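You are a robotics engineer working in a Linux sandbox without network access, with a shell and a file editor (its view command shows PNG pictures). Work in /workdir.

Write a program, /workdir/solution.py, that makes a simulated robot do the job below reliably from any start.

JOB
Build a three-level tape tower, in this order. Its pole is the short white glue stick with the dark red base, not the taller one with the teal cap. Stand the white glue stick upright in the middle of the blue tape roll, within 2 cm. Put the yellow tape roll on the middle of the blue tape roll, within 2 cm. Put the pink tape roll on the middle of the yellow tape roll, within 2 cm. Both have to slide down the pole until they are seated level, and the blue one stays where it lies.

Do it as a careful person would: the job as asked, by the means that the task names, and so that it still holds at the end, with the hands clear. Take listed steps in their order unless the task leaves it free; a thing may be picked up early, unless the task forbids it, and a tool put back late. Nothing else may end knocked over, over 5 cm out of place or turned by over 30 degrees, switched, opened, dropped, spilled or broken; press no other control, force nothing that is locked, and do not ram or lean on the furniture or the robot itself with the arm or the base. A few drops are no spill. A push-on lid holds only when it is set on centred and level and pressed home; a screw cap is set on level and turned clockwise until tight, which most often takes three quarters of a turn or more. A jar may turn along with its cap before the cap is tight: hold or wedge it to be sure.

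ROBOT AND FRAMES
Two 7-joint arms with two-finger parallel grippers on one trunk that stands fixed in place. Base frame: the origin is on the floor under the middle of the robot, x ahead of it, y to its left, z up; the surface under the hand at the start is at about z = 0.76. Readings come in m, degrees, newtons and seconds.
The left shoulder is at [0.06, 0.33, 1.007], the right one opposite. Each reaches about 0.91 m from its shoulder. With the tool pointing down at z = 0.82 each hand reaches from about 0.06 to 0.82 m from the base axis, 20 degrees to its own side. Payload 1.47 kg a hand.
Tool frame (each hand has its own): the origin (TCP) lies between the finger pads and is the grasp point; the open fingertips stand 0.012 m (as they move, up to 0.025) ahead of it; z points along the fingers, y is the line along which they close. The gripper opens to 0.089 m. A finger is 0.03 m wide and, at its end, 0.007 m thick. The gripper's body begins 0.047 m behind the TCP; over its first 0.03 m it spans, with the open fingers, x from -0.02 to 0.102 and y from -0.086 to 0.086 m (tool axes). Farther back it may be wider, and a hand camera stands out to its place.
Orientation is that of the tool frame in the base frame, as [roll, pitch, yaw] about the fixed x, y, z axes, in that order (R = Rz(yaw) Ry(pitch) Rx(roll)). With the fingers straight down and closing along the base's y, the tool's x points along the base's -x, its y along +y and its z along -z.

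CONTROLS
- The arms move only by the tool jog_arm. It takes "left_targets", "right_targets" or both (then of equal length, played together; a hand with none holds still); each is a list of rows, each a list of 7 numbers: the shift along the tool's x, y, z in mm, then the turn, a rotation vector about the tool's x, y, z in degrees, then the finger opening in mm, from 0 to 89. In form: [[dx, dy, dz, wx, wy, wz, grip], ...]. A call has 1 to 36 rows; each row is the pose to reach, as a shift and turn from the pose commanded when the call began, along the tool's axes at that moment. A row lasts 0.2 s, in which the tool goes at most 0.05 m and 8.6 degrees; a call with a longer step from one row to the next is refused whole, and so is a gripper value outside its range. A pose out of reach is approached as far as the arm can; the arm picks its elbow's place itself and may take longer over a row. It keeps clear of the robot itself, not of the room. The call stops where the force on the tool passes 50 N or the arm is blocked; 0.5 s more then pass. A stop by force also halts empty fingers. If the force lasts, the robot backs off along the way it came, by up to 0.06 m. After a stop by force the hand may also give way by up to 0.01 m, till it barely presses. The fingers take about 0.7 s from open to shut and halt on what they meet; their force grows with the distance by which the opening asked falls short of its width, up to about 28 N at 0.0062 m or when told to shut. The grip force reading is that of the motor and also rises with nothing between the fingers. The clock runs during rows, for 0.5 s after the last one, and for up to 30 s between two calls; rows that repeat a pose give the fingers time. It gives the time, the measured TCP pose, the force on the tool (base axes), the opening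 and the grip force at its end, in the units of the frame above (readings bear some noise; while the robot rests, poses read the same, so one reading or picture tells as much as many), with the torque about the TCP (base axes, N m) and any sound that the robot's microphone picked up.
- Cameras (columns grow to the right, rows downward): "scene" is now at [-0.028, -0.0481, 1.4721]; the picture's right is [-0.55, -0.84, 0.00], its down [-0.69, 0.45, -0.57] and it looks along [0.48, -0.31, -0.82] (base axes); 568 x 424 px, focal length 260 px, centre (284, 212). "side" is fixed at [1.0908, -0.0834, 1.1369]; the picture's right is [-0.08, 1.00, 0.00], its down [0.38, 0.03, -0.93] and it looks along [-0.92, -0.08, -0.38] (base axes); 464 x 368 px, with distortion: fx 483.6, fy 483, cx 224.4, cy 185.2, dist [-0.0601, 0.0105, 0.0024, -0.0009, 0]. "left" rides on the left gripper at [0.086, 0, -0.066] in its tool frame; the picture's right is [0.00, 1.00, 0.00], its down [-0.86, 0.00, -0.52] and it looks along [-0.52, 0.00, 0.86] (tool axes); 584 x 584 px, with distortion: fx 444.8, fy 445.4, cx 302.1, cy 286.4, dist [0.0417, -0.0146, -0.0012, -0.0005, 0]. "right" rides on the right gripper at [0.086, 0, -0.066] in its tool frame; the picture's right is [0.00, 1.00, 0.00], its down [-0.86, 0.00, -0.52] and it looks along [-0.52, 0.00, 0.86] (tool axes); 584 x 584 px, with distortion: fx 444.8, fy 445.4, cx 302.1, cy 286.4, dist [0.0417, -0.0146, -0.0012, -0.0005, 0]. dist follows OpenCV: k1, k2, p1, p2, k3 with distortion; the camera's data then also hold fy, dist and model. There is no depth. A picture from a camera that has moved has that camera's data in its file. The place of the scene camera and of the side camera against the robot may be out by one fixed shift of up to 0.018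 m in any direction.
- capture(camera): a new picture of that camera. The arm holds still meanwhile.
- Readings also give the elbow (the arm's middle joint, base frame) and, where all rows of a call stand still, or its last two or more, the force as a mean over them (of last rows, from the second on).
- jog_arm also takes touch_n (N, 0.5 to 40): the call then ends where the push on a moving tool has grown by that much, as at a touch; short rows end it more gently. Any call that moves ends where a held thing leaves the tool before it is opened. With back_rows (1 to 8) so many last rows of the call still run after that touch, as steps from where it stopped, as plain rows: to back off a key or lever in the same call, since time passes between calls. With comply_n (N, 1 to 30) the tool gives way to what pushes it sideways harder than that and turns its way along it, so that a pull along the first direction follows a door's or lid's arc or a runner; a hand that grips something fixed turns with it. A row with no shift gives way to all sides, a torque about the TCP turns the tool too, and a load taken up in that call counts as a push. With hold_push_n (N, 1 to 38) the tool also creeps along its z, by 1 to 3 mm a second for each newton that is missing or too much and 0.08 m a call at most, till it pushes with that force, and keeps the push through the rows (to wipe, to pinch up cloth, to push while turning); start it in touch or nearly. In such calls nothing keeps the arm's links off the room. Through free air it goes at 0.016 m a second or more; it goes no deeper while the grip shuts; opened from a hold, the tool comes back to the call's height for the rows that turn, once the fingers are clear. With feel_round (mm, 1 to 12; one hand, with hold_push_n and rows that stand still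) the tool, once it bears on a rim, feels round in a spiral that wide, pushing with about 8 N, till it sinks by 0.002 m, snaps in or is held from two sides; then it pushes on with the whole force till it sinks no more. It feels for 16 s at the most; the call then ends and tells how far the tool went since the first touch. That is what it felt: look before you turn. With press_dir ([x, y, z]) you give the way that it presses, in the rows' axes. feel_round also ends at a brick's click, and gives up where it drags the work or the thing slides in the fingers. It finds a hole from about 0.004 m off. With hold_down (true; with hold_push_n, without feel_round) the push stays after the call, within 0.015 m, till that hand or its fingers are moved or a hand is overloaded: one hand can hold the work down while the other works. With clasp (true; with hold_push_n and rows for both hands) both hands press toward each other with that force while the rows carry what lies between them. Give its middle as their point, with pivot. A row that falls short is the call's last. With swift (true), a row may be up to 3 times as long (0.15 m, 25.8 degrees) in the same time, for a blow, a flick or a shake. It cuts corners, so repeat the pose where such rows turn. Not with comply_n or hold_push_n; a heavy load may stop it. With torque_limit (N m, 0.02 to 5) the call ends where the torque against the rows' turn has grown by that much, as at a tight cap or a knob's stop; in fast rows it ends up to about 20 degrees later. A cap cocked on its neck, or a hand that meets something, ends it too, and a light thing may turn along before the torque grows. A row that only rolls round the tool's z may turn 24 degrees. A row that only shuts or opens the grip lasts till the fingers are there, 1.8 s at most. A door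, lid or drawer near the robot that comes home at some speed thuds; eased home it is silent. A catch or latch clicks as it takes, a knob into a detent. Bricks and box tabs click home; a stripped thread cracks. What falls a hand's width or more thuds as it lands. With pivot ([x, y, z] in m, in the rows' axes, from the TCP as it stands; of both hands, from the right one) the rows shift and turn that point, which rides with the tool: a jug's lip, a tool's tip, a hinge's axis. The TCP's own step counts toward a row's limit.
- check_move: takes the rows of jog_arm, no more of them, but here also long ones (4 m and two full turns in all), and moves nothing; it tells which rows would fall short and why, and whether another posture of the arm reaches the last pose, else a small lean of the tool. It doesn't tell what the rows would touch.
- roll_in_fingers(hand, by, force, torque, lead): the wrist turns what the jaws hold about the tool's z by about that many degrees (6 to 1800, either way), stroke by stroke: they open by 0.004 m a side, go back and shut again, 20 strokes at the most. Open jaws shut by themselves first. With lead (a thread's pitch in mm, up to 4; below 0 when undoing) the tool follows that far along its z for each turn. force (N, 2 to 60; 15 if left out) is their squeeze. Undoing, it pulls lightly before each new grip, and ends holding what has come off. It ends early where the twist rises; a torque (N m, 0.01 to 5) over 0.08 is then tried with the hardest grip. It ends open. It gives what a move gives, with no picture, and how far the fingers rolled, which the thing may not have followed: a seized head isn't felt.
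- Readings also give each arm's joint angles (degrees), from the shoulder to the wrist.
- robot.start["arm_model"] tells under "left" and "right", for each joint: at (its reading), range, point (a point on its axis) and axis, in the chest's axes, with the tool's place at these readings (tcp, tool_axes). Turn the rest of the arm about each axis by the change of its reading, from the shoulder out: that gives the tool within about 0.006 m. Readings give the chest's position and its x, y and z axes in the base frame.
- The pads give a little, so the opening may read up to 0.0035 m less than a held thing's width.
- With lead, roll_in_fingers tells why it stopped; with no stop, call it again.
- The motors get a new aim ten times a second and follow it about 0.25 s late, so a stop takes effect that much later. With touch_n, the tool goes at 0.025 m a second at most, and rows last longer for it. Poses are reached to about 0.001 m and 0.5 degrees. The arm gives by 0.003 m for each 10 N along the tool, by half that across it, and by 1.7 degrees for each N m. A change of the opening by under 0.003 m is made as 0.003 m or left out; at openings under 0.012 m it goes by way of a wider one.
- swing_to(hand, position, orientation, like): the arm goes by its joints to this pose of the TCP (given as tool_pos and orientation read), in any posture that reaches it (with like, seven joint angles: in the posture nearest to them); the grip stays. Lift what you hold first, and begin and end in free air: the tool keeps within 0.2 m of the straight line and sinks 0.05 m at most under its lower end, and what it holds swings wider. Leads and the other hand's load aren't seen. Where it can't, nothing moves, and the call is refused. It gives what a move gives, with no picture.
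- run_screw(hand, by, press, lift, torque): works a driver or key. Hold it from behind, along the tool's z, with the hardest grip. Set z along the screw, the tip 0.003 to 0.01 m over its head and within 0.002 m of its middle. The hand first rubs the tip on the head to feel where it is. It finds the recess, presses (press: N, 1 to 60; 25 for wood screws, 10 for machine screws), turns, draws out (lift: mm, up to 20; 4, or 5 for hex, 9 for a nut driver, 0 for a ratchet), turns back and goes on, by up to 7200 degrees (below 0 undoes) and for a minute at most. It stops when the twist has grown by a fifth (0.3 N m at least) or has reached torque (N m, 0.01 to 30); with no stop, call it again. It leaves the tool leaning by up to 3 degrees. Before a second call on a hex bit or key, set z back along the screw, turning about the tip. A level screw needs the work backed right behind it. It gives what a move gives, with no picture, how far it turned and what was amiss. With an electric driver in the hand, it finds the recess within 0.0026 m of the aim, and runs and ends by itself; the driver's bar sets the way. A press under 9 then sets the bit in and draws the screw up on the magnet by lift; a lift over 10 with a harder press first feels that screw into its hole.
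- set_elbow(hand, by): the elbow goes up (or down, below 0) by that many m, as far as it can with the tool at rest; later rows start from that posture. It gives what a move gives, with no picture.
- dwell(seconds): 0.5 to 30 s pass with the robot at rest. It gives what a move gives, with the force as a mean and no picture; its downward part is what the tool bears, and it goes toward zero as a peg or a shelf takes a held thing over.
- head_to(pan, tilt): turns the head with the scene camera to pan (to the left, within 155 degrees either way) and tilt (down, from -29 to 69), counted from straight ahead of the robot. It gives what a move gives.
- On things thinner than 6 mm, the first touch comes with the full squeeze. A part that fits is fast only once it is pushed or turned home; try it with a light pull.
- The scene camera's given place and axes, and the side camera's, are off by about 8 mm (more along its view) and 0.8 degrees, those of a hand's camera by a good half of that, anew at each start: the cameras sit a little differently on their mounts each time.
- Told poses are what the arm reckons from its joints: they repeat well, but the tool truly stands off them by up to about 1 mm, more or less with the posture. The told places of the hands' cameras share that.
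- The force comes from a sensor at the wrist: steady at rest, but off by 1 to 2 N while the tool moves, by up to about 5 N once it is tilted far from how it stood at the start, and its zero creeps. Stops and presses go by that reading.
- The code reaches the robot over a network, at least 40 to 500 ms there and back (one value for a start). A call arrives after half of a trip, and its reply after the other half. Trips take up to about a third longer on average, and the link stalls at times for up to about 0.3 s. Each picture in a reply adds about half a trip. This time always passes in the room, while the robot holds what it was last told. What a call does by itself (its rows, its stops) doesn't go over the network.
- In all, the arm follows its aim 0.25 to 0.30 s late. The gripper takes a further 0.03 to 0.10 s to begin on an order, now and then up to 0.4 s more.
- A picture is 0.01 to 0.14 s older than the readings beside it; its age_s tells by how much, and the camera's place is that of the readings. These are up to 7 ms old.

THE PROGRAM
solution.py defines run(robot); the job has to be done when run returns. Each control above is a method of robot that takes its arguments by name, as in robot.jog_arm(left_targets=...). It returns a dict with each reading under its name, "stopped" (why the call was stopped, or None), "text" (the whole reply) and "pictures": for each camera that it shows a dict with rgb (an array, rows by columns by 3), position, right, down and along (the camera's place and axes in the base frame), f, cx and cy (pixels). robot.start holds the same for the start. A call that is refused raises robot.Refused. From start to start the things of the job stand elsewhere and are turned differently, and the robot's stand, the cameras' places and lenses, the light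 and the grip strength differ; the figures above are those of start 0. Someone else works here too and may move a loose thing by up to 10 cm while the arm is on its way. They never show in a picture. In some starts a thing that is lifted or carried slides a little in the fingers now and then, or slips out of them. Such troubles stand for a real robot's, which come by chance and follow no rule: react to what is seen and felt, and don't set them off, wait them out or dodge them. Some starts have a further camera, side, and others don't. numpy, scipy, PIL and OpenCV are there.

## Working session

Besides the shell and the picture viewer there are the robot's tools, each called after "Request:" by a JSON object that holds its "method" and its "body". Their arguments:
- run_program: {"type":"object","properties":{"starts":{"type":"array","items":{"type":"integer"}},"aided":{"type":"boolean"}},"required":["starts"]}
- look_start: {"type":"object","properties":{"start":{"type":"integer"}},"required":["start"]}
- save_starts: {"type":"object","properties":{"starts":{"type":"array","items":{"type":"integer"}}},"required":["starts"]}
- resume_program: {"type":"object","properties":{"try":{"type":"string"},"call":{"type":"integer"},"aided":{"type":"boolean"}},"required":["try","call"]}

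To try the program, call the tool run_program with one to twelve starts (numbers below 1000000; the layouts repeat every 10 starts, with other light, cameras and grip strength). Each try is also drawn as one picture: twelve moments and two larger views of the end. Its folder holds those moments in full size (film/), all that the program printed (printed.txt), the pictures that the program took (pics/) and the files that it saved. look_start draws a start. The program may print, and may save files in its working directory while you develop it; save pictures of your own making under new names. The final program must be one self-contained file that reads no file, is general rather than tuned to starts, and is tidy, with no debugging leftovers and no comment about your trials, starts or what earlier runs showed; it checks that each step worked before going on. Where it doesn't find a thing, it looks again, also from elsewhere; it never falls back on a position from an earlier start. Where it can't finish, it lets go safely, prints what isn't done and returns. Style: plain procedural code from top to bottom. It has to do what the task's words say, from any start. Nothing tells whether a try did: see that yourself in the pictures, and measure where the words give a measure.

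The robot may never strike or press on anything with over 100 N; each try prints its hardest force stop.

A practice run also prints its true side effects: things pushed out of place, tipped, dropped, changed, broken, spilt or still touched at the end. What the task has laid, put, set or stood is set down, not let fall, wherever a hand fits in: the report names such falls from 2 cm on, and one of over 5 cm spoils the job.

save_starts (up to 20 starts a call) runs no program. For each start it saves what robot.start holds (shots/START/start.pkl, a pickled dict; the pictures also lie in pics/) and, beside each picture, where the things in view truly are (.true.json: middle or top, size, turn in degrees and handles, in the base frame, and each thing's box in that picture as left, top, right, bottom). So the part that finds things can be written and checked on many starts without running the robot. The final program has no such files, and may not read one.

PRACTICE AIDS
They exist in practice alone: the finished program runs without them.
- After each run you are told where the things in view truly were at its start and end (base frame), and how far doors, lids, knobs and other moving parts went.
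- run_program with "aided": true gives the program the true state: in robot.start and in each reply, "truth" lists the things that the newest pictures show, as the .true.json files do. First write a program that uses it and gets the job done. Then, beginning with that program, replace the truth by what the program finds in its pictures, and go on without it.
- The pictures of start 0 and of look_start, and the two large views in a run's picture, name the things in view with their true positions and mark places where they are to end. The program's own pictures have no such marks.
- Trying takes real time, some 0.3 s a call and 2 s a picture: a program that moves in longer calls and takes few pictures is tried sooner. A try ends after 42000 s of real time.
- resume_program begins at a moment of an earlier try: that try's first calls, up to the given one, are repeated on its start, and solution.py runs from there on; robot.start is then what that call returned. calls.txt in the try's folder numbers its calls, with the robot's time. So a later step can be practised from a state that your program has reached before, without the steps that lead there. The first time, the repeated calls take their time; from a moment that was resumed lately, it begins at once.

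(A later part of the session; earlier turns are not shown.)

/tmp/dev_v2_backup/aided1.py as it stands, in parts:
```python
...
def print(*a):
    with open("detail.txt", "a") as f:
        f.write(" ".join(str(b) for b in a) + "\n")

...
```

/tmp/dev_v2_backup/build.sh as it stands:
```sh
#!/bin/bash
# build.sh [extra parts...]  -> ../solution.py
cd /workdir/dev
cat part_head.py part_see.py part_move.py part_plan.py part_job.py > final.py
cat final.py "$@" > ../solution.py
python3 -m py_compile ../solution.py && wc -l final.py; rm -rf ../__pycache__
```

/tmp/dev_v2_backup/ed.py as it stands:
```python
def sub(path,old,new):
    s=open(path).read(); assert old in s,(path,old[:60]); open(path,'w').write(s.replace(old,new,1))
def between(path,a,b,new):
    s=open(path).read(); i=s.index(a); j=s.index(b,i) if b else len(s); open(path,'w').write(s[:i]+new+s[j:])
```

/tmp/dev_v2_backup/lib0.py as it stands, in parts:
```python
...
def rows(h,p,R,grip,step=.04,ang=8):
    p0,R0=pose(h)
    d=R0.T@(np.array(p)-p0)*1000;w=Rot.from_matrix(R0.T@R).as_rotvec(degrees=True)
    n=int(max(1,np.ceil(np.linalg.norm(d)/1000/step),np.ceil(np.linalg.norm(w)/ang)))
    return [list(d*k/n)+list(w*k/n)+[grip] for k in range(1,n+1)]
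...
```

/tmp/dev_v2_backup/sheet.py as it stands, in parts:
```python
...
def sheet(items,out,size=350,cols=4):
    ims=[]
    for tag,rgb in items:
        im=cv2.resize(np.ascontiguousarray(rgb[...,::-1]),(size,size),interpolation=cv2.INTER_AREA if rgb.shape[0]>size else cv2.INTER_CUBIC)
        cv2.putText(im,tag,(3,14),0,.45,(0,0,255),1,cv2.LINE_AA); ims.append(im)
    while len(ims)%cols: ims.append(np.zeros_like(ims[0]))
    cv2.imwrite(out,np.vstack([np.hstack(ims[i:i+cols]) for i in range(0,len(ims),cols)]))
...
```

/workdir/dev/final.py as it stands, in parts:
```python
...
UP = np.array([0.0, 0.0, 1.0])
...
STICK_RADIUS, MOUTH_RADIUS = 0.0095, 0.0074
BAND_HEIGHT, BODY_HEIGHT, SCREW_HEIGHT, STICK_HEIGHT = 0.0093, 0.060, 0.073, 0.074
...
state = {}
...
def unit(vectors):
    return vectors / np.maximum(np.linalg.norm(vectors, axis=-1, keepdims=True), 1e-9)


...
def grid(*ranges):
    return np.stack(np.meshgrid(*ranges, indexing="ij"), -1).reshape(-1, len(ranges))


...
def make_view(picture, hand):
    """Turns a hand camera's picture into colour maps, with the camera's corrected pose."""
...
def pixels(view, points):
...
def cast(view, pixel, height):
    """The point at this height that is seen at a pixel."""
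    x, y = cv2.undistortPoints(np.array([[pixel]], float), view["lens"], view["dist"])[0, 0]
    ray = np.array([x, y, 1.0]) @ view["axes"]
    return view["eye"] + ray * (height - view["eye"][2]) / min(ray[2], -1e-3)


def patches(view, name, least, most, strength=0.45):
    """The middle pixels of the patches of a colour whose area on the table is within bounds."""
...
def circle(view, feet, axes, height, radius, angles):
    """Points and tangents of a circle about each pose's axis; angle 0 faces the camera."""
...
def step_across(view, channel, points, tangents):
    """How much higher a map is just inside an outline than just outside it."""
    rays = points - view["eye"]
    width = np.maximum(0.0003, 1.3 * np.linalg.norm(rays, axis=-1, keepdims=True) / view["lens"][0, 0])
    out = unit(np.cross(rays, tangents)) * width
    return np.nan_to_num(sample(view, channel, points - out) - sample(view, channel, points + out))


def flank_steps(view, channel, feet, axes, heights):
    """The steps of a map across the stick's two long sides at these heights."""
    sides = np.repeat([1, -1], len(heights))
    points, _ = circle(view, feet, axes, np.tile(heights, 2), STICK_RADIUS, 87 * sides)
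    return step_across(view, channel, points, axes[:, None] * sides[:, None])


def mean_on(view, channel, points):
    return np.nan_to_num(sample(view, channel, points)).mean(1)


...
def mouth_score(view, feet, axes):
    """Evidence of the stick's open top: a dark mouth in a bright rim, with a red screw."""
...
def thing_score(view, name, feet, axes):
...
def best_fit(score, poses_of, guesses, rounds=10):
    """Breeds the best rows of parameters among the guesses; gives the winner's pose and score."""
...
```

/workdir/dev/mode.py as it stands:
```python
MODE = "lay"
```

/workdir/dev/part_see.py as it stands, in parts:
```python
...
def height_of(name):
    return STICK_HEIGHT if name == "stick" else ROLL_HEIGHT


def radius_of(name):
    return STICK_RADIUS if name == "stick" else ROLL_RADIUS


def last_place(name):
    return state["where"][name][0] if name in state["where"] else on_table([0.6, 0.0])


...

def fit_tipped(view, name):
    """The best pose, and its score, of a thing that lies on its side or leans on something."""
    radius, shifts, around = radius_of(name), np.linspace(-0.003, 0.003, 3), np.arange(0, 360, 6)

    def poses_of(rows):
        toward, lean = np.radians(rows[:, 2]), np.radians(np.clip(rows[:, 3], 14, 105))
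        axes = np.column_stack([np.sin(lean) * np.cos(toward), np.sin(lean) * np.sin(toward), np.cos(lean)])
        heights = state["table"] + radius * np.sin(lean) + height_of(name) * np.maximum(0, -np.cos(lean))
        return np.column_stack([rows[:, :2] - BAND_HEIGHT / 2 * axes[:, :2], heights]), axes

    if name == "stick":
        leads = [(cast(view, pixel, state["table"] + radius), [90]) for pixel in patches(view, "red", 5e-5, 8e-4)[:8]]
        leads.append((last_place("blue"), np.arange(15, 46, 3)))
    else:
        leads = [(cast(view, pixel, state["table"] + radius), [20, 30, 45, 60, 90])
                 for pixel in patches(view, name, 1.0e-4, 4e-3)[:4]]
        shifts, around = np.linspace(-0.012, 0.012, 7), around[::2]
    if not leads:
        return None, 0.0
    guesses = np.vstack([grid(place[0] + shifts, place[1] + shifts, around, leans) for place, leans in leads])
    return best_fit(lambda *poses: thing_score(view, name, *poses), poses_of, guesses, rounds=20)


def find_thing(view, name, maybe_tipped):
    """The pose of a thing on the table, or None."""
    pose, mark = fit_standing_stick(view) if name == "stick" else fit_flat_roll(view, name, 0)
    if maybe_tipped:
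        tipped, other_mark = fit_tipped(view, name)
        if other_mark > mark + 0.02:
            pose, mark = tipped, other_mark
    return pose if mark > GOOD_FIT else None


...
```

```bash
cd /workdir && python3 dev/summ.py 010; grep -v "^  #" runs/010_start31/detail.txt | cut -c1-260 | sed -n 40,130p; cat dev/sheet.py
```

```text
010_start31 35 pics ['s:r h23 t30', 's:r h8 t30*', 's:l h-63 t60*', 's:l h117 t-30*', 's:r h117 t-30*', 's:l h-62 t60*', 's:l h116 t-30*', 's:r h117 t-30*'] cal [('0.7597', '1.6'), ('0.7599', '0.9')]
    moved stick pic 13 succeeds>next_step>inspect_tower>look_at [ 0.756 -0.033  0.797] [ 0.752 -0.032  0.77 ] tilt 90
    moved stick pic 16 succeeds>next_step>inspect_tower>look_at [ 0.752 -0.032  0.77 ] [0.57 0.06 0.77] tilt 90
    PRINT Setback: made-up drop
    PRINT Setback: the glue stick is not to be seen under the hand
    PRINT Setback: the glue stick is not to be seen under the hand
    PRINT Setback: the glue stick is not to be seen under the hand
    PRINT Setback: the glue stick is not to be seen under the hand
    PRINT Setback: the glue stick is not to be seen under the hand
    PRINT Setback: the glue stick is not to be seen under the hand
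    PRINT Not in place: the glue stick, the yellow roll, the pink roll
010_start32 35 pics ['s:l h-33 t0', 's:l h-121 t60*', 's:l h-33 t0', 'y:l h-12 t10', 'p:l h-19 t0'] cal [('0.761', '1.2'), ('0.7606', '0.3')]
    moved stick pic 13 succeeds>next_step>inspect_tower>look_at [0.575 0.    0.797] [0.551 0.005 0.77 ] tilt 90
    moved stick pic 16 succeeds>next_step>inspect_tower>look_at [0.551 0.005 0.77 ] [ 0.569 -0.002  0.797] tilt 0
    PRINT Setback: made-up drop
010_start36 35 pics ['s:l h-16 t10', 's:l h-96 t60*', 's:l h-15 t10', 'y:l h1 t10', 'p:r h24 t10'] cal [('0.7598', '1.8'), ('0.7602', '0.6')]
    moved stick pic 13 succeeds>next_step>inspect_tower>look_at [0.683 0.156 0.797] [0.654 0.173 0.77 ] tilt 90
    moved stick pic 16 succeeds>next_step>inspect_tower>look_at [0.654 0.173 0.77 ] [0.654 0.173 0.797] tilt 0
    PRINT Setback: made-up drop
* plan ['stick'] -> ['right', [0.7505, -0.0364, 0.8175, 23.0308, 30.0], [[-0.023, 0.0, 0.0532], [0.5, 0.0, -0.866]], None] 0.1s
 #31 pic 12 succeeds>next_step>transfer>take [('stick', [0.756, -0.033, 0.797], 0), ('yellow', [0.559, 0.258, 0.767], 0), ('blue', [0.617, -0.078, 0.767], 0), ('pink', [0.518, -0.038, 0.767], 0), ('green', [0.67, 0.34, 0.767], 0)]
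* fit_tipped ['stick'] -> [[[0.6133, -0.0814, 0.7624], [0.2588, 0.0, 0.9659]], 0.0] 0.1s
* note_things ['stick'] -> ['stick'] 0.2s
    where {'yellow': [0.5609, 0.2629, 0.76], 'pink': [0.5186, -0.0382, 0.7597], 'green': [0.6745, 0.3409, 0.76], 'blue': [0.6175, -0.0784, 0.7599], 'stick': [0.7567, -0.0337, 0.7599]} ['blue']
PRINT Setback: made-up drop
 #43 pic 13 succeeds>next_step>inspect_tower>look_at [('stick', [0.752, -0.032, 0.77], 90), ('yellow', [0.559, 0.258, 0.767], 0), ('blue', [0.617, -0.078, 0.767], 0), ('pink', [0.518, -0.038, 0.767], 0), ('green', [0.67, 0.34, 0.767], 0)]
* read_tower [3] -> True 0.1s
    where {'yellow': [0.5609, 0.2629, 0.76], 'pink': [0.5186, -0.0382, 0.7597], 'green': [0.6745, 0.3409, 0.76], 'blue': [0.6175, -0.0786, 0.7599], 'stick': [0.7573, -0.0343, 0.7599]} ['blue']
 #45 pic 14 next_step>transfer>locate>look_at [('stick', [0.752, -0.032, 0.77], 90), ('yellow', [0.559, 0.258, 0.767], 0), ('blue', [0.617, -0.078, 0.767], 0), ('pink', [0.518, -0.038, 0.767], 0), ('green', [0.67, 0.34, 0.767], 0)]
* fit_tipped ['stick'] -> [[[0.7162, -0.0372, 0.7694], [0.9909, 0.135, 0.0]], 0.641] 0.1s
* note_things ['stick'] -> ['stick'] 0.2s
    where {'yellow': [0.5609, 0.2629, 0.76], 'pink': [0.5186, -0.0382, 0.7597], 'green': [0.6745, 0.3409, 0.76], 'blue': [0.6175, -0.0786, 0.7599], 'stick': [0.7162, -0.0372, 0.7694, [0.9909, 0.135, 0.0]]} ['blue']
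* plan ['stick'] -> ['right', [0.7552, -0.0319, 0.7914, 7.7566, 30.0], [[-0.0177, 0.0, 0.0261], [0.5, 0.0, -0.866]], [0.57, 0.06, 0.7599]] 0.3s
 #48 pic 15 succeeds>next_step>transfer>take [('stick', [0.752, -0.032, 0.77], 90), ('yellow', [0.559, 0.258, 0.767], 0), ('blue', [0.617, -0.078, 0.767], 0), ('pink', [0.518, -0.038, 0.767], 0)]
* fit_tipped ['stick'] -> [[[0.7165, -0.0376, 0.7694], [0.9888, 0.149, 0.0]], 0.5267] 0.1s
* note_things ['stick'] -> ['stick'] 0.2s
    where {'yellow': [0.5609, 0.2629, 0.76], 'pink': [0.5186, -0.0382, 0.7597], 'green': [0.6745, 0.3409, 0.76], 'blue': [0.6175, -0.0786, 0.7599], 'stick': [0.7165, -0.0376, 0.7694, [0.9888, 0.149, 0.0]]} ['blue']
* lower ['right', 'stick'] -> 0.0005 5.2s
 #64 pic 16 succeeds>next_step>inspect_tower>look_at [('stick', [0.57, 0.06, 0.77], 90), ('yellow', [0.559, 0.258, 0.767], 0), ('blue', [0.617, -0.078, 0.767], 0), ('pink', [0.518, -0.038, 0.767], 0), ('green', [0.67, 0.34, 0.767], 0)]
* read_tower [3] -> True 0.1s
    where {'yellow': [0.5609, 0.2629, 0.76], 'pink': [0.5186, -0.0382, 0.7597], 'green': [0.6745, 0.3409, 0.76], 'blue': [0.6175, -0.0785, 0.7599], 'stick': [0.5699, 0.0596, 0.7599]} ['blue']
 #66 pic 17 next_step>transfer>locate>look_at [('stick', [0.57, 0.06, 0.77], 90), ('yellow', [0.559, 0.258, 0.767], 0), ('blue', [0.617, -0.078, 0.767], 0), ('pink', [0.518, -0.038, 0.767], 0), ('green', [0.67, 0.34, 0.767], 0)]
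* fit_tipped ['stick'] -> [[[0.5879, 0.0272, 0.7694], [-0.454, 0.891, 0.0]], 0.6037] 0.2s
* note_things ['stick'] -> ['stick', 'pink'] 0.2s
    where {'yellow': [0.5609, 0.2629, 0.76], 'pink': [0.5188, -0.0375, 0.7599], 'green': [0.6745, 0.3409, 0.76], 'blue': [0.6175, -0.0785, 0.7599], 'stick': [0.5879, 0.0272, 0.7694, [-0.454, 0.891, 0.0]]} ['blue']
* plan ['stick'] -> ['left', [0.5617, 0.0785, 0.7876, -63.0015, 60.0], [[0.013, 0.0, 0.059], [-0.5, -0.0, -0.866]], [0.5711, 0.0602, 0.7599]] 0.1s
 #70 pic 18 succeeds>next_step>transfer>take [('stick', [0.57, 0.06, 0.77], 90), ('yellow', [0.559, 0.258, 0.767], 0), ('blue', [0.617, -0.078, 0.767], 0), ('pink', [0.518, -0.038, 0.767], 0), ('green', [0.67, 0.34, 0.767], 0)]
* fit_tipped ['stick'] -> [[[0.5865, 0.0273, 0.7694], [-0.4299, 0.9029, 0.0]], 0.4108] 0.2s
* note_things ['stick'] -> ['pink'] 0.2s
    where {'yellow': [0.5609, 0.2629, 0.76], 'pink': [0.5175, -0.0373, 0.7599], 'green': [0.6745, 0.3409, 0.76], 'blue': [0.6175, -0.0785, 0.7599], 'stick': [0.5879, 0.0272, 0.7694, [-0.454, 0.891, 0.0]]} ['blue']
PRINT Setback: the glue stick is not to be seen under the hand
 #73 pic 19 succeeds>next_step>inspect_tower>look_at [('stick', [0.57, 0.06, 0.77], 90), ('yellow', [0.559, 0.258, 0.767], 0), ('blue', [0.617, -0.078, 0.767], 0), ('pink', [0.518, -0.038, 0.767], 0), ('green', [0.67, 0.34, 0.767], 0)]
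* read_tower [3] -> True 0.1s
    where {'yellow': [0.5609, 0.2629, 0.76], 'pink': [0.5175, -0.0373, 0.7599], 'green': [0.6745, 0.3409, 0.76], 'blue': [0.6174, -0.0773, 0.7599], 'stick': [0.5879, 0.0272, 0.7694, [-0.454, 0.891, 0.0]]} ['blue']
 #75 pic 20 next_step>transfer>locate>look_at [('stick', [0.57, 0.06, 0.77], 90), ('yellow', [0.559, 0.258, 0.767], 0), ('blue', [0.617, -0.078, 0.767], 0), ('pink', [0.518, -0.038, 0.767], 0), ('green', [0.67, 0.34, 0.767], 0)]
* fit_tipped ['stick'] -> [[[0.5872, 0.0289, 0.7694], [-0.45, 0.893, 0.0]], 0.4538] 0.2s
* note_things ['stick'] -> ['stick', 'pink'] 0.3s
    where {'yellow': [0.5609, 0.2629, 0.76], 'pink': [0.5178, -0.0372, 0.7599], 'green': [0.6745, 0.3409, 0.76], 'blue': [0.6174, -0.0773, 0.7599], 'stick': [0.5872, 0.0289, 0.7694, [-0.45, 0.893, 0.0]]} ['blue']
* plan ['stick'] -> ['left', [0.5635, 0.0759, 0.7914, 116.7459, -30.0], [[-0.0346, -0.0, 0.0454], [0.866, -0.0, -0.5]], [0.5705, 0.0619, 0.7599]] 0.1s
 #78 pic 21 succeeds>next_step>transfer>take [('stick', [0.57, 0.06, 0.77], 90), ('yellow', [0.559, 0.258, 0.767], 0), ('blue', [0.617, -0.078, 0.767], 0), ('pink', [0.518, -0.038, 0.767], 0), ('green', [0.67, 0.34, 0.767], 0)]
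* fit_tipped ['stick'] -> [[[0.8869, -0.3358, 0.7694], [-0.9981, -0.0612, 0.0]], 0.2068] 0.2s
* note_things ['stick'] -> ['pink'] 0.3s
    where {'yellow': [0.5609, 0.2629, 0.76], 'pink': [0.5176, -0.0367, 0.7599], 'green': [0.6745, 0.3409, 0.76], 'blue': [0.6174, -0.0773, 0.7599], 'stick': [0.5872, 0.0289, 0.7694, [-0.45, 0.893, 0.0]]} ['blue']
PRINT Setback: the glue stick is not to be seen under the hand
 #82 pic 22 succeeds>next_step>inspect_tower>look_at [('stick', [0.57, 0.06, 0.77], 90), ('yellow', [0.559, 0.258, 0.767], 0), ('blue', [0.617, -0.078, 0.767], 0), ('pink', [0.518, -0.038, 0.767], 0), ('green', [0.67, 0.34, 0.767], 0)]
* read_tower [3] -> True 0.2s
    where {'yellow': [0.5609, 0.2629, 0.76], 'pink': [0.5176, -0.0367, 0.7599], 'green': [0.6745, 0.3409, 0.76], 'blue': [0.6172, -0.0774, 0.7599], 'stick': [0.5872, 0.0289, 0.7694, [-0.45, 0.893, 0.0]]} ['blue']
 #84 pic 23 next_step>transfer>locate>look_at [('stick', [0.57, 0.06, 0.77], 90), ('yellow', [0.559, 0.258, 0.767], 0), ('blue', [0.617, -0.078, 0.767], 0), ('pink', [0.518, -0.038, 0.767], 0), ('green', [0.67, 0.34, 0.767], 0)]
* fit_tipped ['stick'] -> [[[0.5869, 0.0282, 0.7694], [-0.4477, 0.8942, 0.0]], 0.5206] 0.2s
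* note_things ['stick'] -> ['stick', 'pink'] 0.3s
    where {'yellow': [0.5609, 0.2629, 0.76], 'pink': [0.5176, -0.0373, 0.7599], 'green': [0.6745, 0.3409, 0.76], 'blue': [0.6172, -0.0774, 0.7599], 'stick': [0.5869, 0.0282, 0.7694, [-0.4477, 0.8942, 0.0]]} ['blue']
* plan ['stick'] -> ['right', [0.5633, 0.0753, 0.7914, 116.5939, -30.0], [[-0.0346, -0.0, 0.0454], [0.866, 0.0, -0.5]], [0.5703, 0.0612, 0.7599]] 0.1s
 #88 pic 24 succeeds>next_step>transfer>take [('stick', [0.57, 0.06, 0.77], 90), ('yellow', [0.559, 0.258, 0.767], 0), ('blue', [0.617, -0.078, 0.767], 0), ('pink', [0.518, -0.038, 0.767], 0), ('green', [0.67, 0.34, 0.767], 0)]
* fit_tipped ['stick'] -> [[[0.8942, -0.3497, 0.7694], [-0.8472, -0.5312, 0.0]], 0.1896] 0.2s
* note_things ['stick'] -> [] 0.5s
    where {'yellow': [0.5609, 0.2629, 0.76], 'pink': [0.5176, -0.0373, 0.7599], 'green': [0.6745, 0.3409, 0.76], 'blue': [0.6172, -0.0774, 0.7599], 'stick': [0.5869, 0.0282, 0.7694, [-0.4477, 0.8942, 0.0]]} ['blue']
PRINT Setback: the glue stick is not to be seen under the hand
 #91 pic 25 succeeds>next_step>inspect_tower>look_at [('stick', [0.57, 0.06, 0.77], 90), ('yellow', [0.559, 0.258, 0.767], 0), ('blue', [0.617, -0.078, 0.767], 0), ('pink', [0.518, -0.038, 0.767], 0), ('green', [0.67, 0.34, 0.767], 0)]
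* read_tower [3] -> True 0.1s
    where {'yellow': [0.5609, 0.2629, 0.76], 'pink': [0.5176, -0.0373, 0.7599], 'green': [0.6745, 0.3409, 0.76], 'blue': [0.6173, -0.0786, 0.7599], 'stick': [0.5869, 0.0282, 0.7694, [-0.4477, 0.8942, 0.0]]} ['blue']
 #93 pic 26 next_step>transfer>locate>look_at [('stick', [0.57, 0.06, 0.77], 90), ('yellow', [0.559, 0.258, 0.767], 0), ('blue', [0.617, -0.078, 0.767], 0), ('pink', [0.518, -0.038, 0.767], 0), ('green', [0.67, 0.34, 0.767], 0)]
* fit_tipped ['stick'] -> [[[0.5884, 0.027, 0.7694], [-0.4623, 0.8867, 0.0]], 0.5756] 0.3s
* note_things ['stick'] -> ['stick', 'pink'] 0.5s
    where {'yellow': [0.5609, 0.2629, 0.76], 'pink': [0.5189, -0.0379, 0.7599], 'green': [0.6745, 0.3409, 0.76], 'blue': [0.6173, -0.0786, 0.7599], 'stick': [0.5884, 0.027, 0.7694, [-0.4623, 0.8867, 0.0]]} ['blue']
* plan ['stick'] -> ['left', [0.5617, 0.0781, 0.7876, -62.4633, 60.0], [[0.013, -0.0, 0.059], [-0.5, -0.0, -0.866]], [0.5713, 0.0598, 0.7599]] 0.1s
 #97 pic 27 succeeds>next_step>transfer>take [('stick', [0.57, 0.06, 0.77], 90), ('yellow', [0.559, 0.258, 0.767], 0), ('blue', [0.617, -0.078, 0.767], 0), ('pink', [0.518, -0.038, 0.767], 0), ('green', [0.67, 0.34, 0.767], 0)]
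* fit_tipped ['stick'] -> [[[0.5862, 0.0269, 0.7694], [-0.4252, 0.9051, 0.0]], 0.378] 0.2s
* note_things ['stick'] -> ['pink'] 0.4s
    where {'yellow': [0.5609, 0.2629, 0.76], 'pink': [0.5172, -0.0376, 0.7599], 'green': [0.6745, 0.3409, 0.76], 'blue': [0.6173, -0.0786, 0.7599], 'stick': [0.5884, 0.027, 0.7694, [-0.4623, 0.8867, 0.0]]} ['blue']
PRINT Setback: the glue stick is not to be seen under the hand
 #100 pic 28 succeeds>next_step>inspect_tower>look_at [('stick', [0.57, 0.06, 0.77], 90), ('yellow', [0.559, 0.258, 0.767], 0), ('blue', [0.617, -0.078, 0.767], 0), ('pink', [0.518, -0.038, 0.767], 0), ('green', [0.67, 0.34, 0.767], 0)]
* read_tower [3] -> True 0.2s
    where {'yellow': [0.5609, 0.2629, 0.76], 'pink': [0.5172, -0.0376, 0.7599], 'green': [0.6745, 0.3409, 0.76], 'blue': [0.6168, -0.0774, 0.7599], 'stick': [0.5884, 0.027, 0.7694, [-0.4623, 0.8867, 0.0]]} ['blue']
 #102 pic 29 next_step>transfer>locate>look_at [('stick', [0.57, 0.06, 0.77], 90), ('yellow', [0.559, 0.258, 0.767], 0), ('blue', [0.617, -0.078, 0.767], 0), ('pink', [0.518, -0.038, 0.767], 0), ('green', [0.67, 0.34, 0.767], 0)]
* fit_tipped ['stick'] -> [[[0.587, 0.0283, 0.7694], [-0.4423, 0.8969, 0.0]], 0.4943] 0.2s
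* note_things ['stick'] -> ['stick', 'pink'] 0.3s
    where {'yellow': [0.5609, 0.2629, 0.76], 'pink': [0.5178, -0.0374, 0.7599], 'green': [0.6745, 0.3409, 0.76], 'blue': [0.6168, -0.0774, 0.7599], 'stick': [0.587, 0.0283, 0.7694, [-0.4423, 0.8969, 0.0]]} ['blue']
* plan ['stick'] -> ['left', [0.5637, 0.0756, 0.7914, 116.2494, -30.0], [[-0.0346, -0.0, 0.0454], [0.866, 0.0, -0.5]], [0.5706, 0.0615, 0.7599]] 0.1s
 #105 pic 30 succeeds>next_step>transfer>take [('stick', [0.57, 0.06, 0.77], 90), ('yellow', [0.559, 0.258, 0.767], 0), ('blue', [0.617, -0.078, 0.767], 0), ('pink', [0.518, -0.038, 0.767], 0), ('green', [0.67, 0.34, 0.767], 0)]
* fit_tipped ['stick'] -> [[[0.886, -0.3445, 0.7694], [-0.9993, 0.0377, 0.0]], 0.2795] 0.3s
* note_things ['stick'] -> ['pink'] 0.5s
    where {'yellow': [0.5609, 0.2629, 0.76], 'pink': [0.5175, -0.0365, 0.7599], 'green': [0.6745, 0.3409, 0.76], 'blue': [0.6168, -0.0774, 0.7599], 'stick': [0.587, 0.0283, 0.7694, [-0.4423, 0.8969, 0.0]]} ['blue']
PRINT Setback: the glue stick is not to be seen under the hand
 #109 pic 31 succeeds>next_step>inspect_tower>look_at [('stick', [0.57, 0.06, 0.77], 90), ('yellow', [0.559, 0.258, 0.767], 0), ('blue', [0.617, -0.078, 0.767], 0), ('pink', [0.518, -0.038, 0.767], 0), ('green', [0.67, 0.34, 0.767], 0)]
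* read_tower [3] -> True 0.1s
    where {'yellow': [0.5609, 0.2629, 0.76], 'pink': [0.5175, -0.0365, 0.7599], 'green': [0.6745, 0.3409, 0.76], 'blue': [0.6169, -0.0774, 0.7599], 'stick': [0.587, 0.0283, 0.7694, [-0.4423, 0.8969, 0.0]]} ['blue']
 #111 pic 32 next_step>transfer>locate>look_at [('stick', [0.57, 0.06, 0.77], 90), ('yellow', [0.559, 0.258, 0.767], 0), ('blue', [0.617, -0.078, 0.767], 0), ('pink', [0.518, -0.038, 0.767], 0), ('green', [0.67, 0.34, 0.767], 0)]
* fit_tipped ['stick'] -> [[[0.587, 0.0279, 0.7694], [-0.4465, 0.8948, 0.0]], 0.5216] 0.2s
* note_things ['stick'] -> ['stick', 'pink'] 0.3s
    where {'yellow': [0.5609, 0.2629, 0.76], 'pink': [0.5177, -0.0377, 0.7599], 'green': [0.6745, 0.3409, 0.76], 'blue': [0.6169, -0.0774, 0.7599], 'stick': [0.587, 0.0279, 0.7694, [-0.4465, 0.8948, 0.0]]} ['blue']
import sys,pickle,cv2,numpy as np
def sheet(items,out,size=350,cols=4):
    ims=[]
    for tag,rgb in items:
        im=cv2.resize(np.ascontiguousarray(rgb[...,::-1]),(size,size),interpolation=cv2.INTER_AREA if rgb.shape[0]>size else cv2.INTER_CUBIC)
        cv2.putText(im,tag,(3,14),0,.45,(0,0,255),1,cv2.LINE_AA); ims.append(im)
    while len(ims)%cols: ims.append(np.zeros_like(ims[0]))
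    cv2.imwrite(out,np.vstack([np.hstack(ims[i:i+cols]) for i in range(0,len(ims),cols)]))
if __name__=='__main__':
    L=pickle.load(open(sys.argv[1]+'/log.pkl','rb'))
    idx=[int(a) for a in sys.argv[2].split(',')]
    sheet([(f"{i} {L[i]['tag']}",L[i]['pic']['rgb']) for i in idx],'/workdir/view/a.png')
```

```bash
cd /workdir && python3 dev/sheet.py runs/010_start31 17,18,21,27,20,15,14,24
```

```text
(no output)
```

View /workdir/view/a.png

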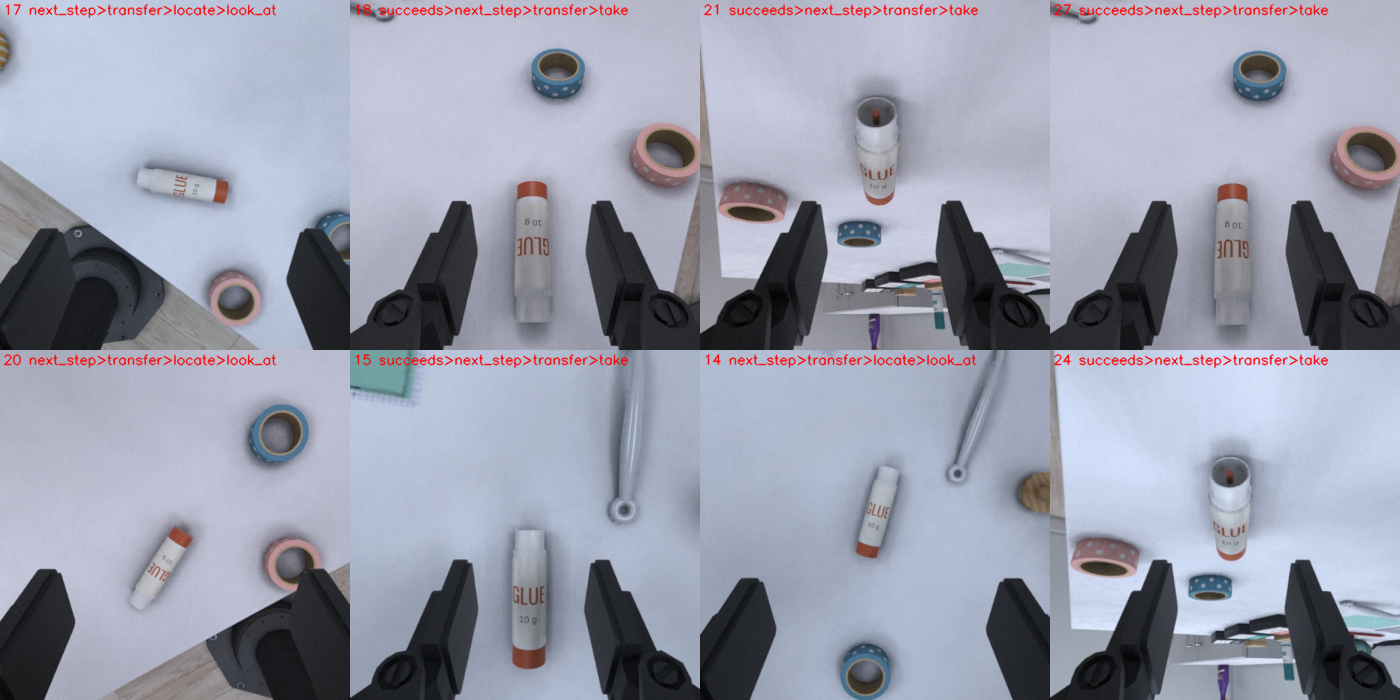

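```bash
cd /workdir/dev && cat t7.py; cat > t8.py <<'EOF'
import sys,pickle,numpy as np
import final as F
from final import *
L=pickle.load(open('/workdir/runs/010_start31/log.pkl','rb'))
for i in (17,18,20,21,24,27,15):
    e=L[i]; state.update(mount={e['hand']:e['mount']},table=e['table'],where={'blue':(np.array([.617,-.078,.76]),UP)},built=['blue'])
    v=make_view(e['pic'],e['hand'])
    p0=np.array([0.587,0.028]) if i>15 else np.array([.7165,-.0376]); a0=117 if i>15 else 8
    def poses(rows):
        t=np.radians(rows[:,2]); ax=np.column_stack([np.cos(t),np.sin(t),0*t]); return np.column_stack([rows[:,:2],np.full(len(t),e['table']+.0095)]),ax
    (f,a),m=best_fit(lambda *p:thing_score(v,'stick',*p),poses,grid(p0[0]+np.linspace(-.004,.004,9),p0[1]+np.linspace(-.004,.004,9),a0+np.linspace(-6,6,5)))
    feet,axes=f[None],a[None]; view=v
    near = np.arange(-66, 67, 12); wall = (view, feet, axes)
    lower = step_across(view, "red", *circle(*wall, 0.0, STICK_RADIUS, near)).mean(1)
    upper = -step_across(view, "red", *circle(*wall, BAND_HEIGHT, STICK_RADIUS, near)).mean(1)
    middle = mean_on(view, "red", circle(*wall, BAND_HEIGHT / 2, STICK_RADIUS, near)[0])
    ends = flank_steps(view, "red", feet, axes, np.linspace(0.002, BAND_HEIGHT - 0.002, 3)).mean(1)
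    body = circle(*wall, np.linspace(0.013, 0.022, 4), STICK_RADIUS, [-30, 30, -10, 10])[0]
    col=mean_on(view, "colour", body)
    flanks = flank_steps(view, "light", feet, axes, np.linspace(0.012, BODY_HEIGHT - 0.003, 10))
    flanks = np.abs(np.tanh(flanks / 0.15).reshape(len(feet), 4, 5).mean(2)).mean(1)
    facing = np.sum(unit(view["eye"] - feet - STICK_HEIGHT * axes) * axes, axis=1)
    print(i,np.round(f,4),round(m,3),'lower,upper,middle,ends,col,flanks,facing,mouth',np.round(np.ravel([lower,upper,middle,ends,col,flanks,facing,mouth_score(view,feet,axes)]),2))
    print('   leads',[np.round(cast(v,p,e['table']+.0095)[:2],3).tolist() for p in patches(v,'red',5e-5,8e-4)])
EOF
python3 t8.py
```

```text
import sys,glob,pickle,collections,time
exec(open('/workdir/dev/final.py').read())
def tr(e,n):
    t=[t for t in e['truth'] if t['name'].startswith({'stick':'empty'}.get(n,n+' washi'))]
    return t[0] if t else None
R=collections.defaultdict(list); chroma=[]
for d in sorted(sum([glob.glob(f'/workdir/runs/{a}*') for a in sys.argv[1:]],[])):
    L=pickle.load(open(d+'/log.pkl','rb')); S=pickle.load(open(d+'/state.pkl','rb')); state.update(S)
    for i,e in enumerate(L):
        if e['load'] or 'stick' in e['built'] or (i%2 and 'calib' in e['tag'] and 'look_at' not in e['tag']): continue
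        T=tr(e,'stick'); v=make_view(e['pic'],e['hand'])
        kind='none' if T is None else 'up' if T['tilt']<5 else 'lying' if T['tilt']>70 else 'lean'
        for fit,(p,m) in (('stand',fit_standing_stick(v)),('tipped',fit_tipped(v,'stick'))):
            if p is None: continue
            err=999 if T is None else np.linalg.norm(p[0]+.037*p[1]-T['centre'])*1000
            R[kind,fit,'hit' if err<8 else 'near' if err<60 else 'far'].append((m,min(err,99),d[-11:]+':'+str(i)))
for k in sorted(R):
    a=np.array([r[:2] for r in R[k]]); print(*k,len(a),'score',np.percentile(a[:,0],[0,10,50,90,100]).round(2),'err',np.percentile(a[:,1],[50,100]).round(1),min(R[k])[2],max(R[k])[2])
17 [0.5879 0.0272 0.7694] 0.605 lower,upper,middle,ends,col,flanks,facing,mouth [ 0.66  0.56  0.62  0.71  0.05  0.74 -0.14  0.1 ]
   leads [[0.587, 0.03]]
18 [0.5872 0.0278 0.7694] 0.529 lower,upper,middle,ends,col,flanks,facing,mouth [ 0.63  0.47  0.67  0.59  0.05  0.53 -0.   -0.02]
   leads [[0.587, 0.029]]
20 [0.5873 0.0283 0.7694] 0.517 lower,upper,middle,ends,col,flanks,facing,mouth [ 0.11  0.66  0.61  0.7   0.06  0.81 -0.41  0.13]
   leads [[0.585, 0.033]]
21 [0.5873 0.0275 0.7694] 0.718 lower,upper,middle,ends,col,flanks,facing,mouth [0.6  0.43 0.67 0.   0.06 0.42 0.75 0.86]
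   leads [[0.594, 0.014], [0.888, -0.335]]
24 [0.5877 0.028  0.7694] 0.692 lower,upper,middle,ends,col,flanks,facing,mouth [0.51 0.43 0.66 0.   0.06 0.38 0.77 0.86]
   leads [[0.595, 0.014], [0.895, -0.347]]
27 [0.5871 0.0275 0.7694] 0.519 lower,upper,middle,ends,col,flanks,facing,mouth [ 0.63  0.43  0.65  0.59  0.06  0.55 -0.01 -0.  ]
   leads [[0.587, 0.029]]
15 [ 0.7165 -0.0371  0.7694] 0.584 lower,upper,middle,ends,col,flanks,facing,mouth [0.67 0.59 0.71 0.51 0.06 0.75 0.04 0.11]
   leads [[0.717, -0.037]]
```

```bash
cd /workdir/dev && time python3 t7.py 009 010 && python3 - <<'EOF'
from ed import sub, between
between('part_see.py','def fit_tipped(view, name):','def find_thing(','''def fit_tipped(view, name):
    """The best pose, and its score, of a thing that lies on its side or leans on something."""
    radius, random = radius_of(name), np.random.default_rng(0)

    def poses_of(rows):
        toward, lean = np.radians(rows[:, 2]), np.radians(np.clip(rows[:, 3], 14, 105))
        axes = np.column_stack([np.sin(lean) * np.cos(toward), np.sin(lean) * np.sin(toward), np.cos(lean)])
        heights = state["table"] + radius * np.sin(lean) + height_of(name) * np.maximum(0, -np.cos(lean))
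        return np.column_stack([rows[:, :2] - BAND_HEIGHT / 2 * axes[:, :2], heights]), axes

    def fit_near(place, spread, towards, leans):
        rows = np.column_stack([random.normal(place[:2], spread, (2000, 2)),
                                random.uniform(*towards, 2000), random.uniform(*leans, 2000)])
        return best_fit(lambda *poses: thing_score(view, name, *poses), poses_of, rows, rounds=15)

    if name == "stick":
        fits = [fit_near(cast(view, pixel, state["table"] + share * radius), 0.002, (0, 360), (90, 90))
                for pixel in patches(view, "red", 5e-5, 8e-4)[:6] for share in (1.1, 1.7)]
        fits.append(fit_near(last_place("blue"), 0.003, (0, 360), (14, 46)))
    else:
        fits = [fit_near(cast(view, pixel, state["table"] + radius), 0.007, (0, 360), leans)
                for pixel in patches(view, name, 1.0e-4, 4e-3)[:3] for leans in ((14, 45), (45, 90))]
    for spread in (0.003, 0.001) if fits else ():
        (foot, axis), _ = max(fits, key=lambda fit: fit[1])
        toward, lean = np.degrees([np.arctan2(axis[1], axis[0]), np.arccos(axis[2])])
        leeway = np.array([-3000, 3000]) * spread
        fits.append(fit_near(foot + BAND_HEIGHT / 2 * axis, spread, toward + leeway, lean + leeway * (lean < 89)))
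    return max(fits, key=lambda fit: fit[1], default=(None, 0.0))


''')
EOF
./build.sh part_dev.py part_fault.py mode.py; time python3 t7.py 009 010
```

```text
lying stand far 8 score [0.13 0.14 0.19 0.22 0.23] err [99. 99.] 009_start24:28 010_start31:33
lying stand near 62 score [0.11 0.14 0.18 0.23 0.34] err [39.1 60. ] 009_start21:23 009_start24:26
lying tipped far 13 score [0.12 0.18 0.21 0.22 0.28] err [99. 99.] 009_start21:32 010_start31:30
lying tipped hit 61 score [0.38 0.45 0.53 0.62 0.66] err [1.7 3.9] 010_start31:27 009_start21:34
up stand far 8 score [0.06 0.09 0.15 0.2  0.21] err [99. 99.] 009_start24:2 009_start24:6
up stand hit 52 score [0.19 0.3  0.54 0.66 0.74] err [1.2 3.9] 010_start31:10 009_start22:6
up tipped far 66 score [0.   0.   0.2  0.25 0.31] err [99. 99.] 009_start21:12 009_start22:5
up tipped hit 3 score [0.22 0.22 0.22 0.23 0.24] err [7.3 7.7] 009_start24:39 009_start21:43
up tipped near 8 score [0.15 0.16 0.17 0.25 0.27] err [28.2 44.8] 009_start22:6 009_start21:38
975 final.py
lying stand far 8 score [0.13 0.14 0.19 0.22 0.23] err [99. 99.] 009_start24:28 010_start31:33
lying stand near 62 score [0.11 0.14 0.18 0.23 0.34] err [39.1 60. ] 009_start21:23 009_start24:26
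lying tipped far 9 score [0.17 0.18 0.22 0.29 0.42] err [99. 99.] 009_start24:16 009_start21:32
lying tipped hit 65 score [0.46 0.51 0.57 0.65 0.73] err [1.6 3.9] 010_start31:34 010_start31:30
up stand far 8 score [0.06 0.09 0.15 0.2  0.21] err [99. 99.] 009_start24:2 009_start24:6
up stand hit 52 score [0.19 0.3  0.54 0.66 0.74] err [1.2 3.9] 010_start31:10 009_start22:6
up tipped far 65 score [0.   0.   0.21 0.29 0.36] err [99. 99.] 009_start21:12 010_start32:6
up tipped hit 4 score [0.21 0.21 0.23 0.25 0.26] err [6.3 7.7] 010_start32:22 009_start22:29
up tipped near 8 score [0.18 0.19 0.24 0.31 0.36] err [29.2 49.7] 009_start21:37 009_start21:38
real	0m41.268s
user	0m39.129s
sys	0m0.789s

real	1m7.863s
user	1m5.987s
sys	0m0.964s
```

```bash
cd /workdir/dev && cat > t9.py <<'EOF'
import sys,pickle,numpy as np,cv2,time
from final import *
from sheet import sheet
items=[]
for a in sys.argv[2:]:
    d,i=a.split(':'); d='/workdir/runs/'+d; L=pickle.load(open(d+'/log.pkl','rb')); S=pickle.load(open(d+'/state.pkl','rb')); state.update(S); e=L[int(i)]
    v=make_view(e['pic'],e['hand']); n=sys.argv[1]; t=time.time(); (f,ax),m=fit_tipped(v,n); t=time.time()-t
    rgb=e['pic']['rgb'].copy()
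    for h in (0,BAND_HEIGHT,height_of(n)) if n=='stick' else (0,height_of(n)):
        p,_=circle(v,f[None],ax[None],h,radius_of(n),np.arange(0,360,10)); x,y=pixels(v,p)
        for xx,yy in zip(x[0],y[0]): cv2.circle(rgb,(int(xx),int(yy)),1,(0,255,0),-1)
    print(a,np.round(f,3),np.round(ax,2),round(m,3),'%.1fs'%t,[(q['name'],q['centre'],q.get('tilt')) for q in e['truth'] or [] if q['name'].startswith('empty' if n=='stick' else n)])
    items.append((a,rgb))
sheet(items,'/workdir/view/a.png',size=584 if len(items)<4 else 400,cols=min(3,len(items)))
EOF
python3 t9.py stick 009_start21:32 009_start21:38 010_start32:6
```

```text
009_start21:32 [ 0.614 -0.038  0.768] [-0.27 -0.96  0.  ] 0.421 0.5s [('empty glue stick', [0.625, -0.006, 0.77], 90)]
009_start21:38 [ 0.619 -0.062  0.762] [0.03 0.4  0.92] 0.364 0.3s [('empty glue stick', [0.622, -0.033, 0.797], 0)]
010_start32:6 [0.484 0.184 0.769] [ 0.15 -0.83  0.54] 0.363 0.5s [('empty glue stick', [0.575, 0.0, 0.797], 0)]
```

View /workdir/view/a.png

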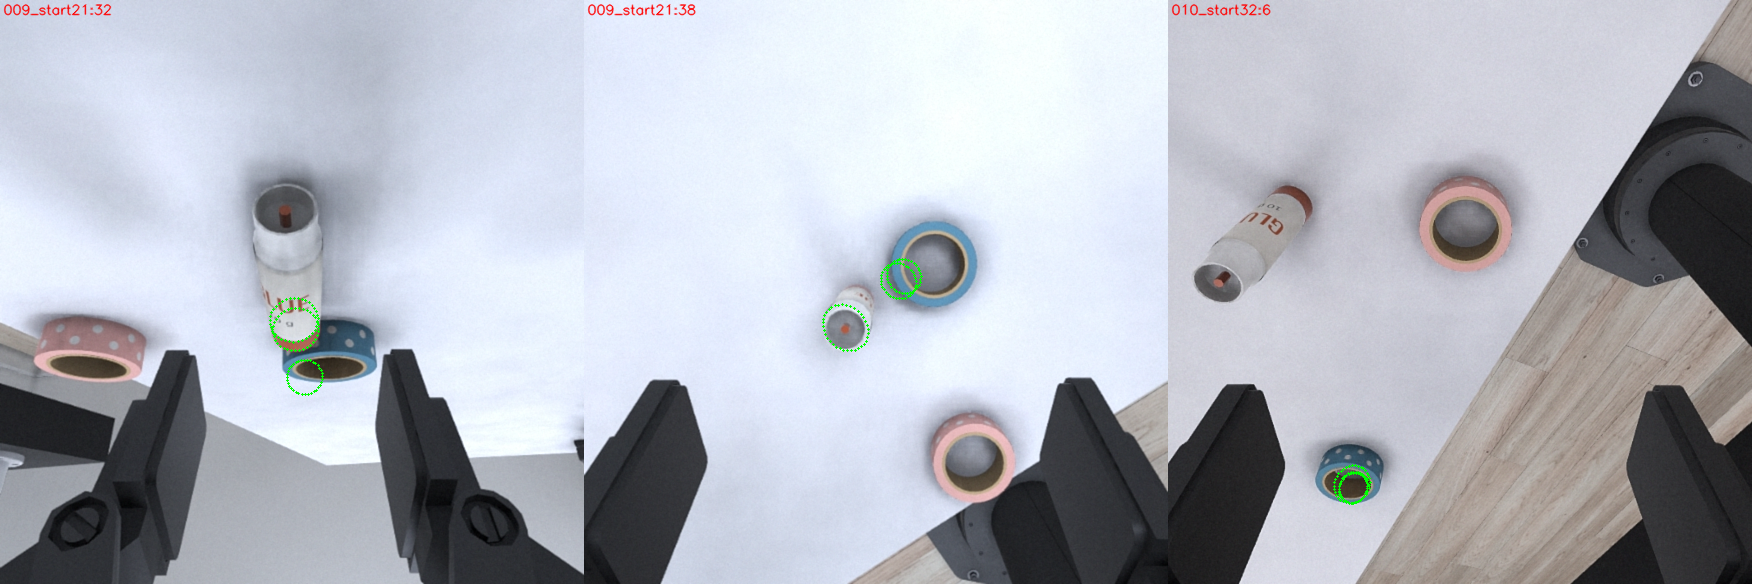

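```bash
cd /workdir/dev && python3 - <<'EOF'
from ed import sub, between
between('part_see.py','''    if name == "stick":
        fits = [fit_near''','def find_thing(','''    def refit(pose, spread):
        foot, axis = pose
        toward, lean = np.degrees([np.arctan2(axis[1], axis[0]), np.arccos(axis[2])])
        leeway = np.array([-3000, 3000]) * spread
        return fit_near(foot + BAND_HEIGHT / 2 * axis, spread, toward + leeway, lean + leeway * (lean < 89))

    fits = [refit(state["where"].get(name, (last_place(name), UP)), 0.002)]
    if name == "stick":
        fits += [fit_near(cast(view, pixel, state["table"] + share * radius), 0.002, (0, 360), (90, 90))
                 for pixel in patches(view, "red", 5e-5, 8e-4)[:6] for share in (1.1, 1.7)]
        fits.append(fit_near(last_place("blue"), 0.003, (0, 360), (14, 46)))
    else:
        fits += [fit_near(cast(view, pixel, state["table"] + radius), 0.007, (0, 360), leans)
                 for pixel in patches(view, name, 1.0e-4, 4e-3)[:3] for leans in ((14, 45), (45, 90))]
    for spread in (0.003, 0.001):
        fits.append(refit(max(fits, key=lambda fit: fit[1])[0], spread))
    return max(fits, key=lambda fit: fit[1])


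''')
EOF
echo 'MODE = "lean"' > mode.py; ./build.sh part_dev.py part_fault.py mode.py
```

```text
979 final.py
```

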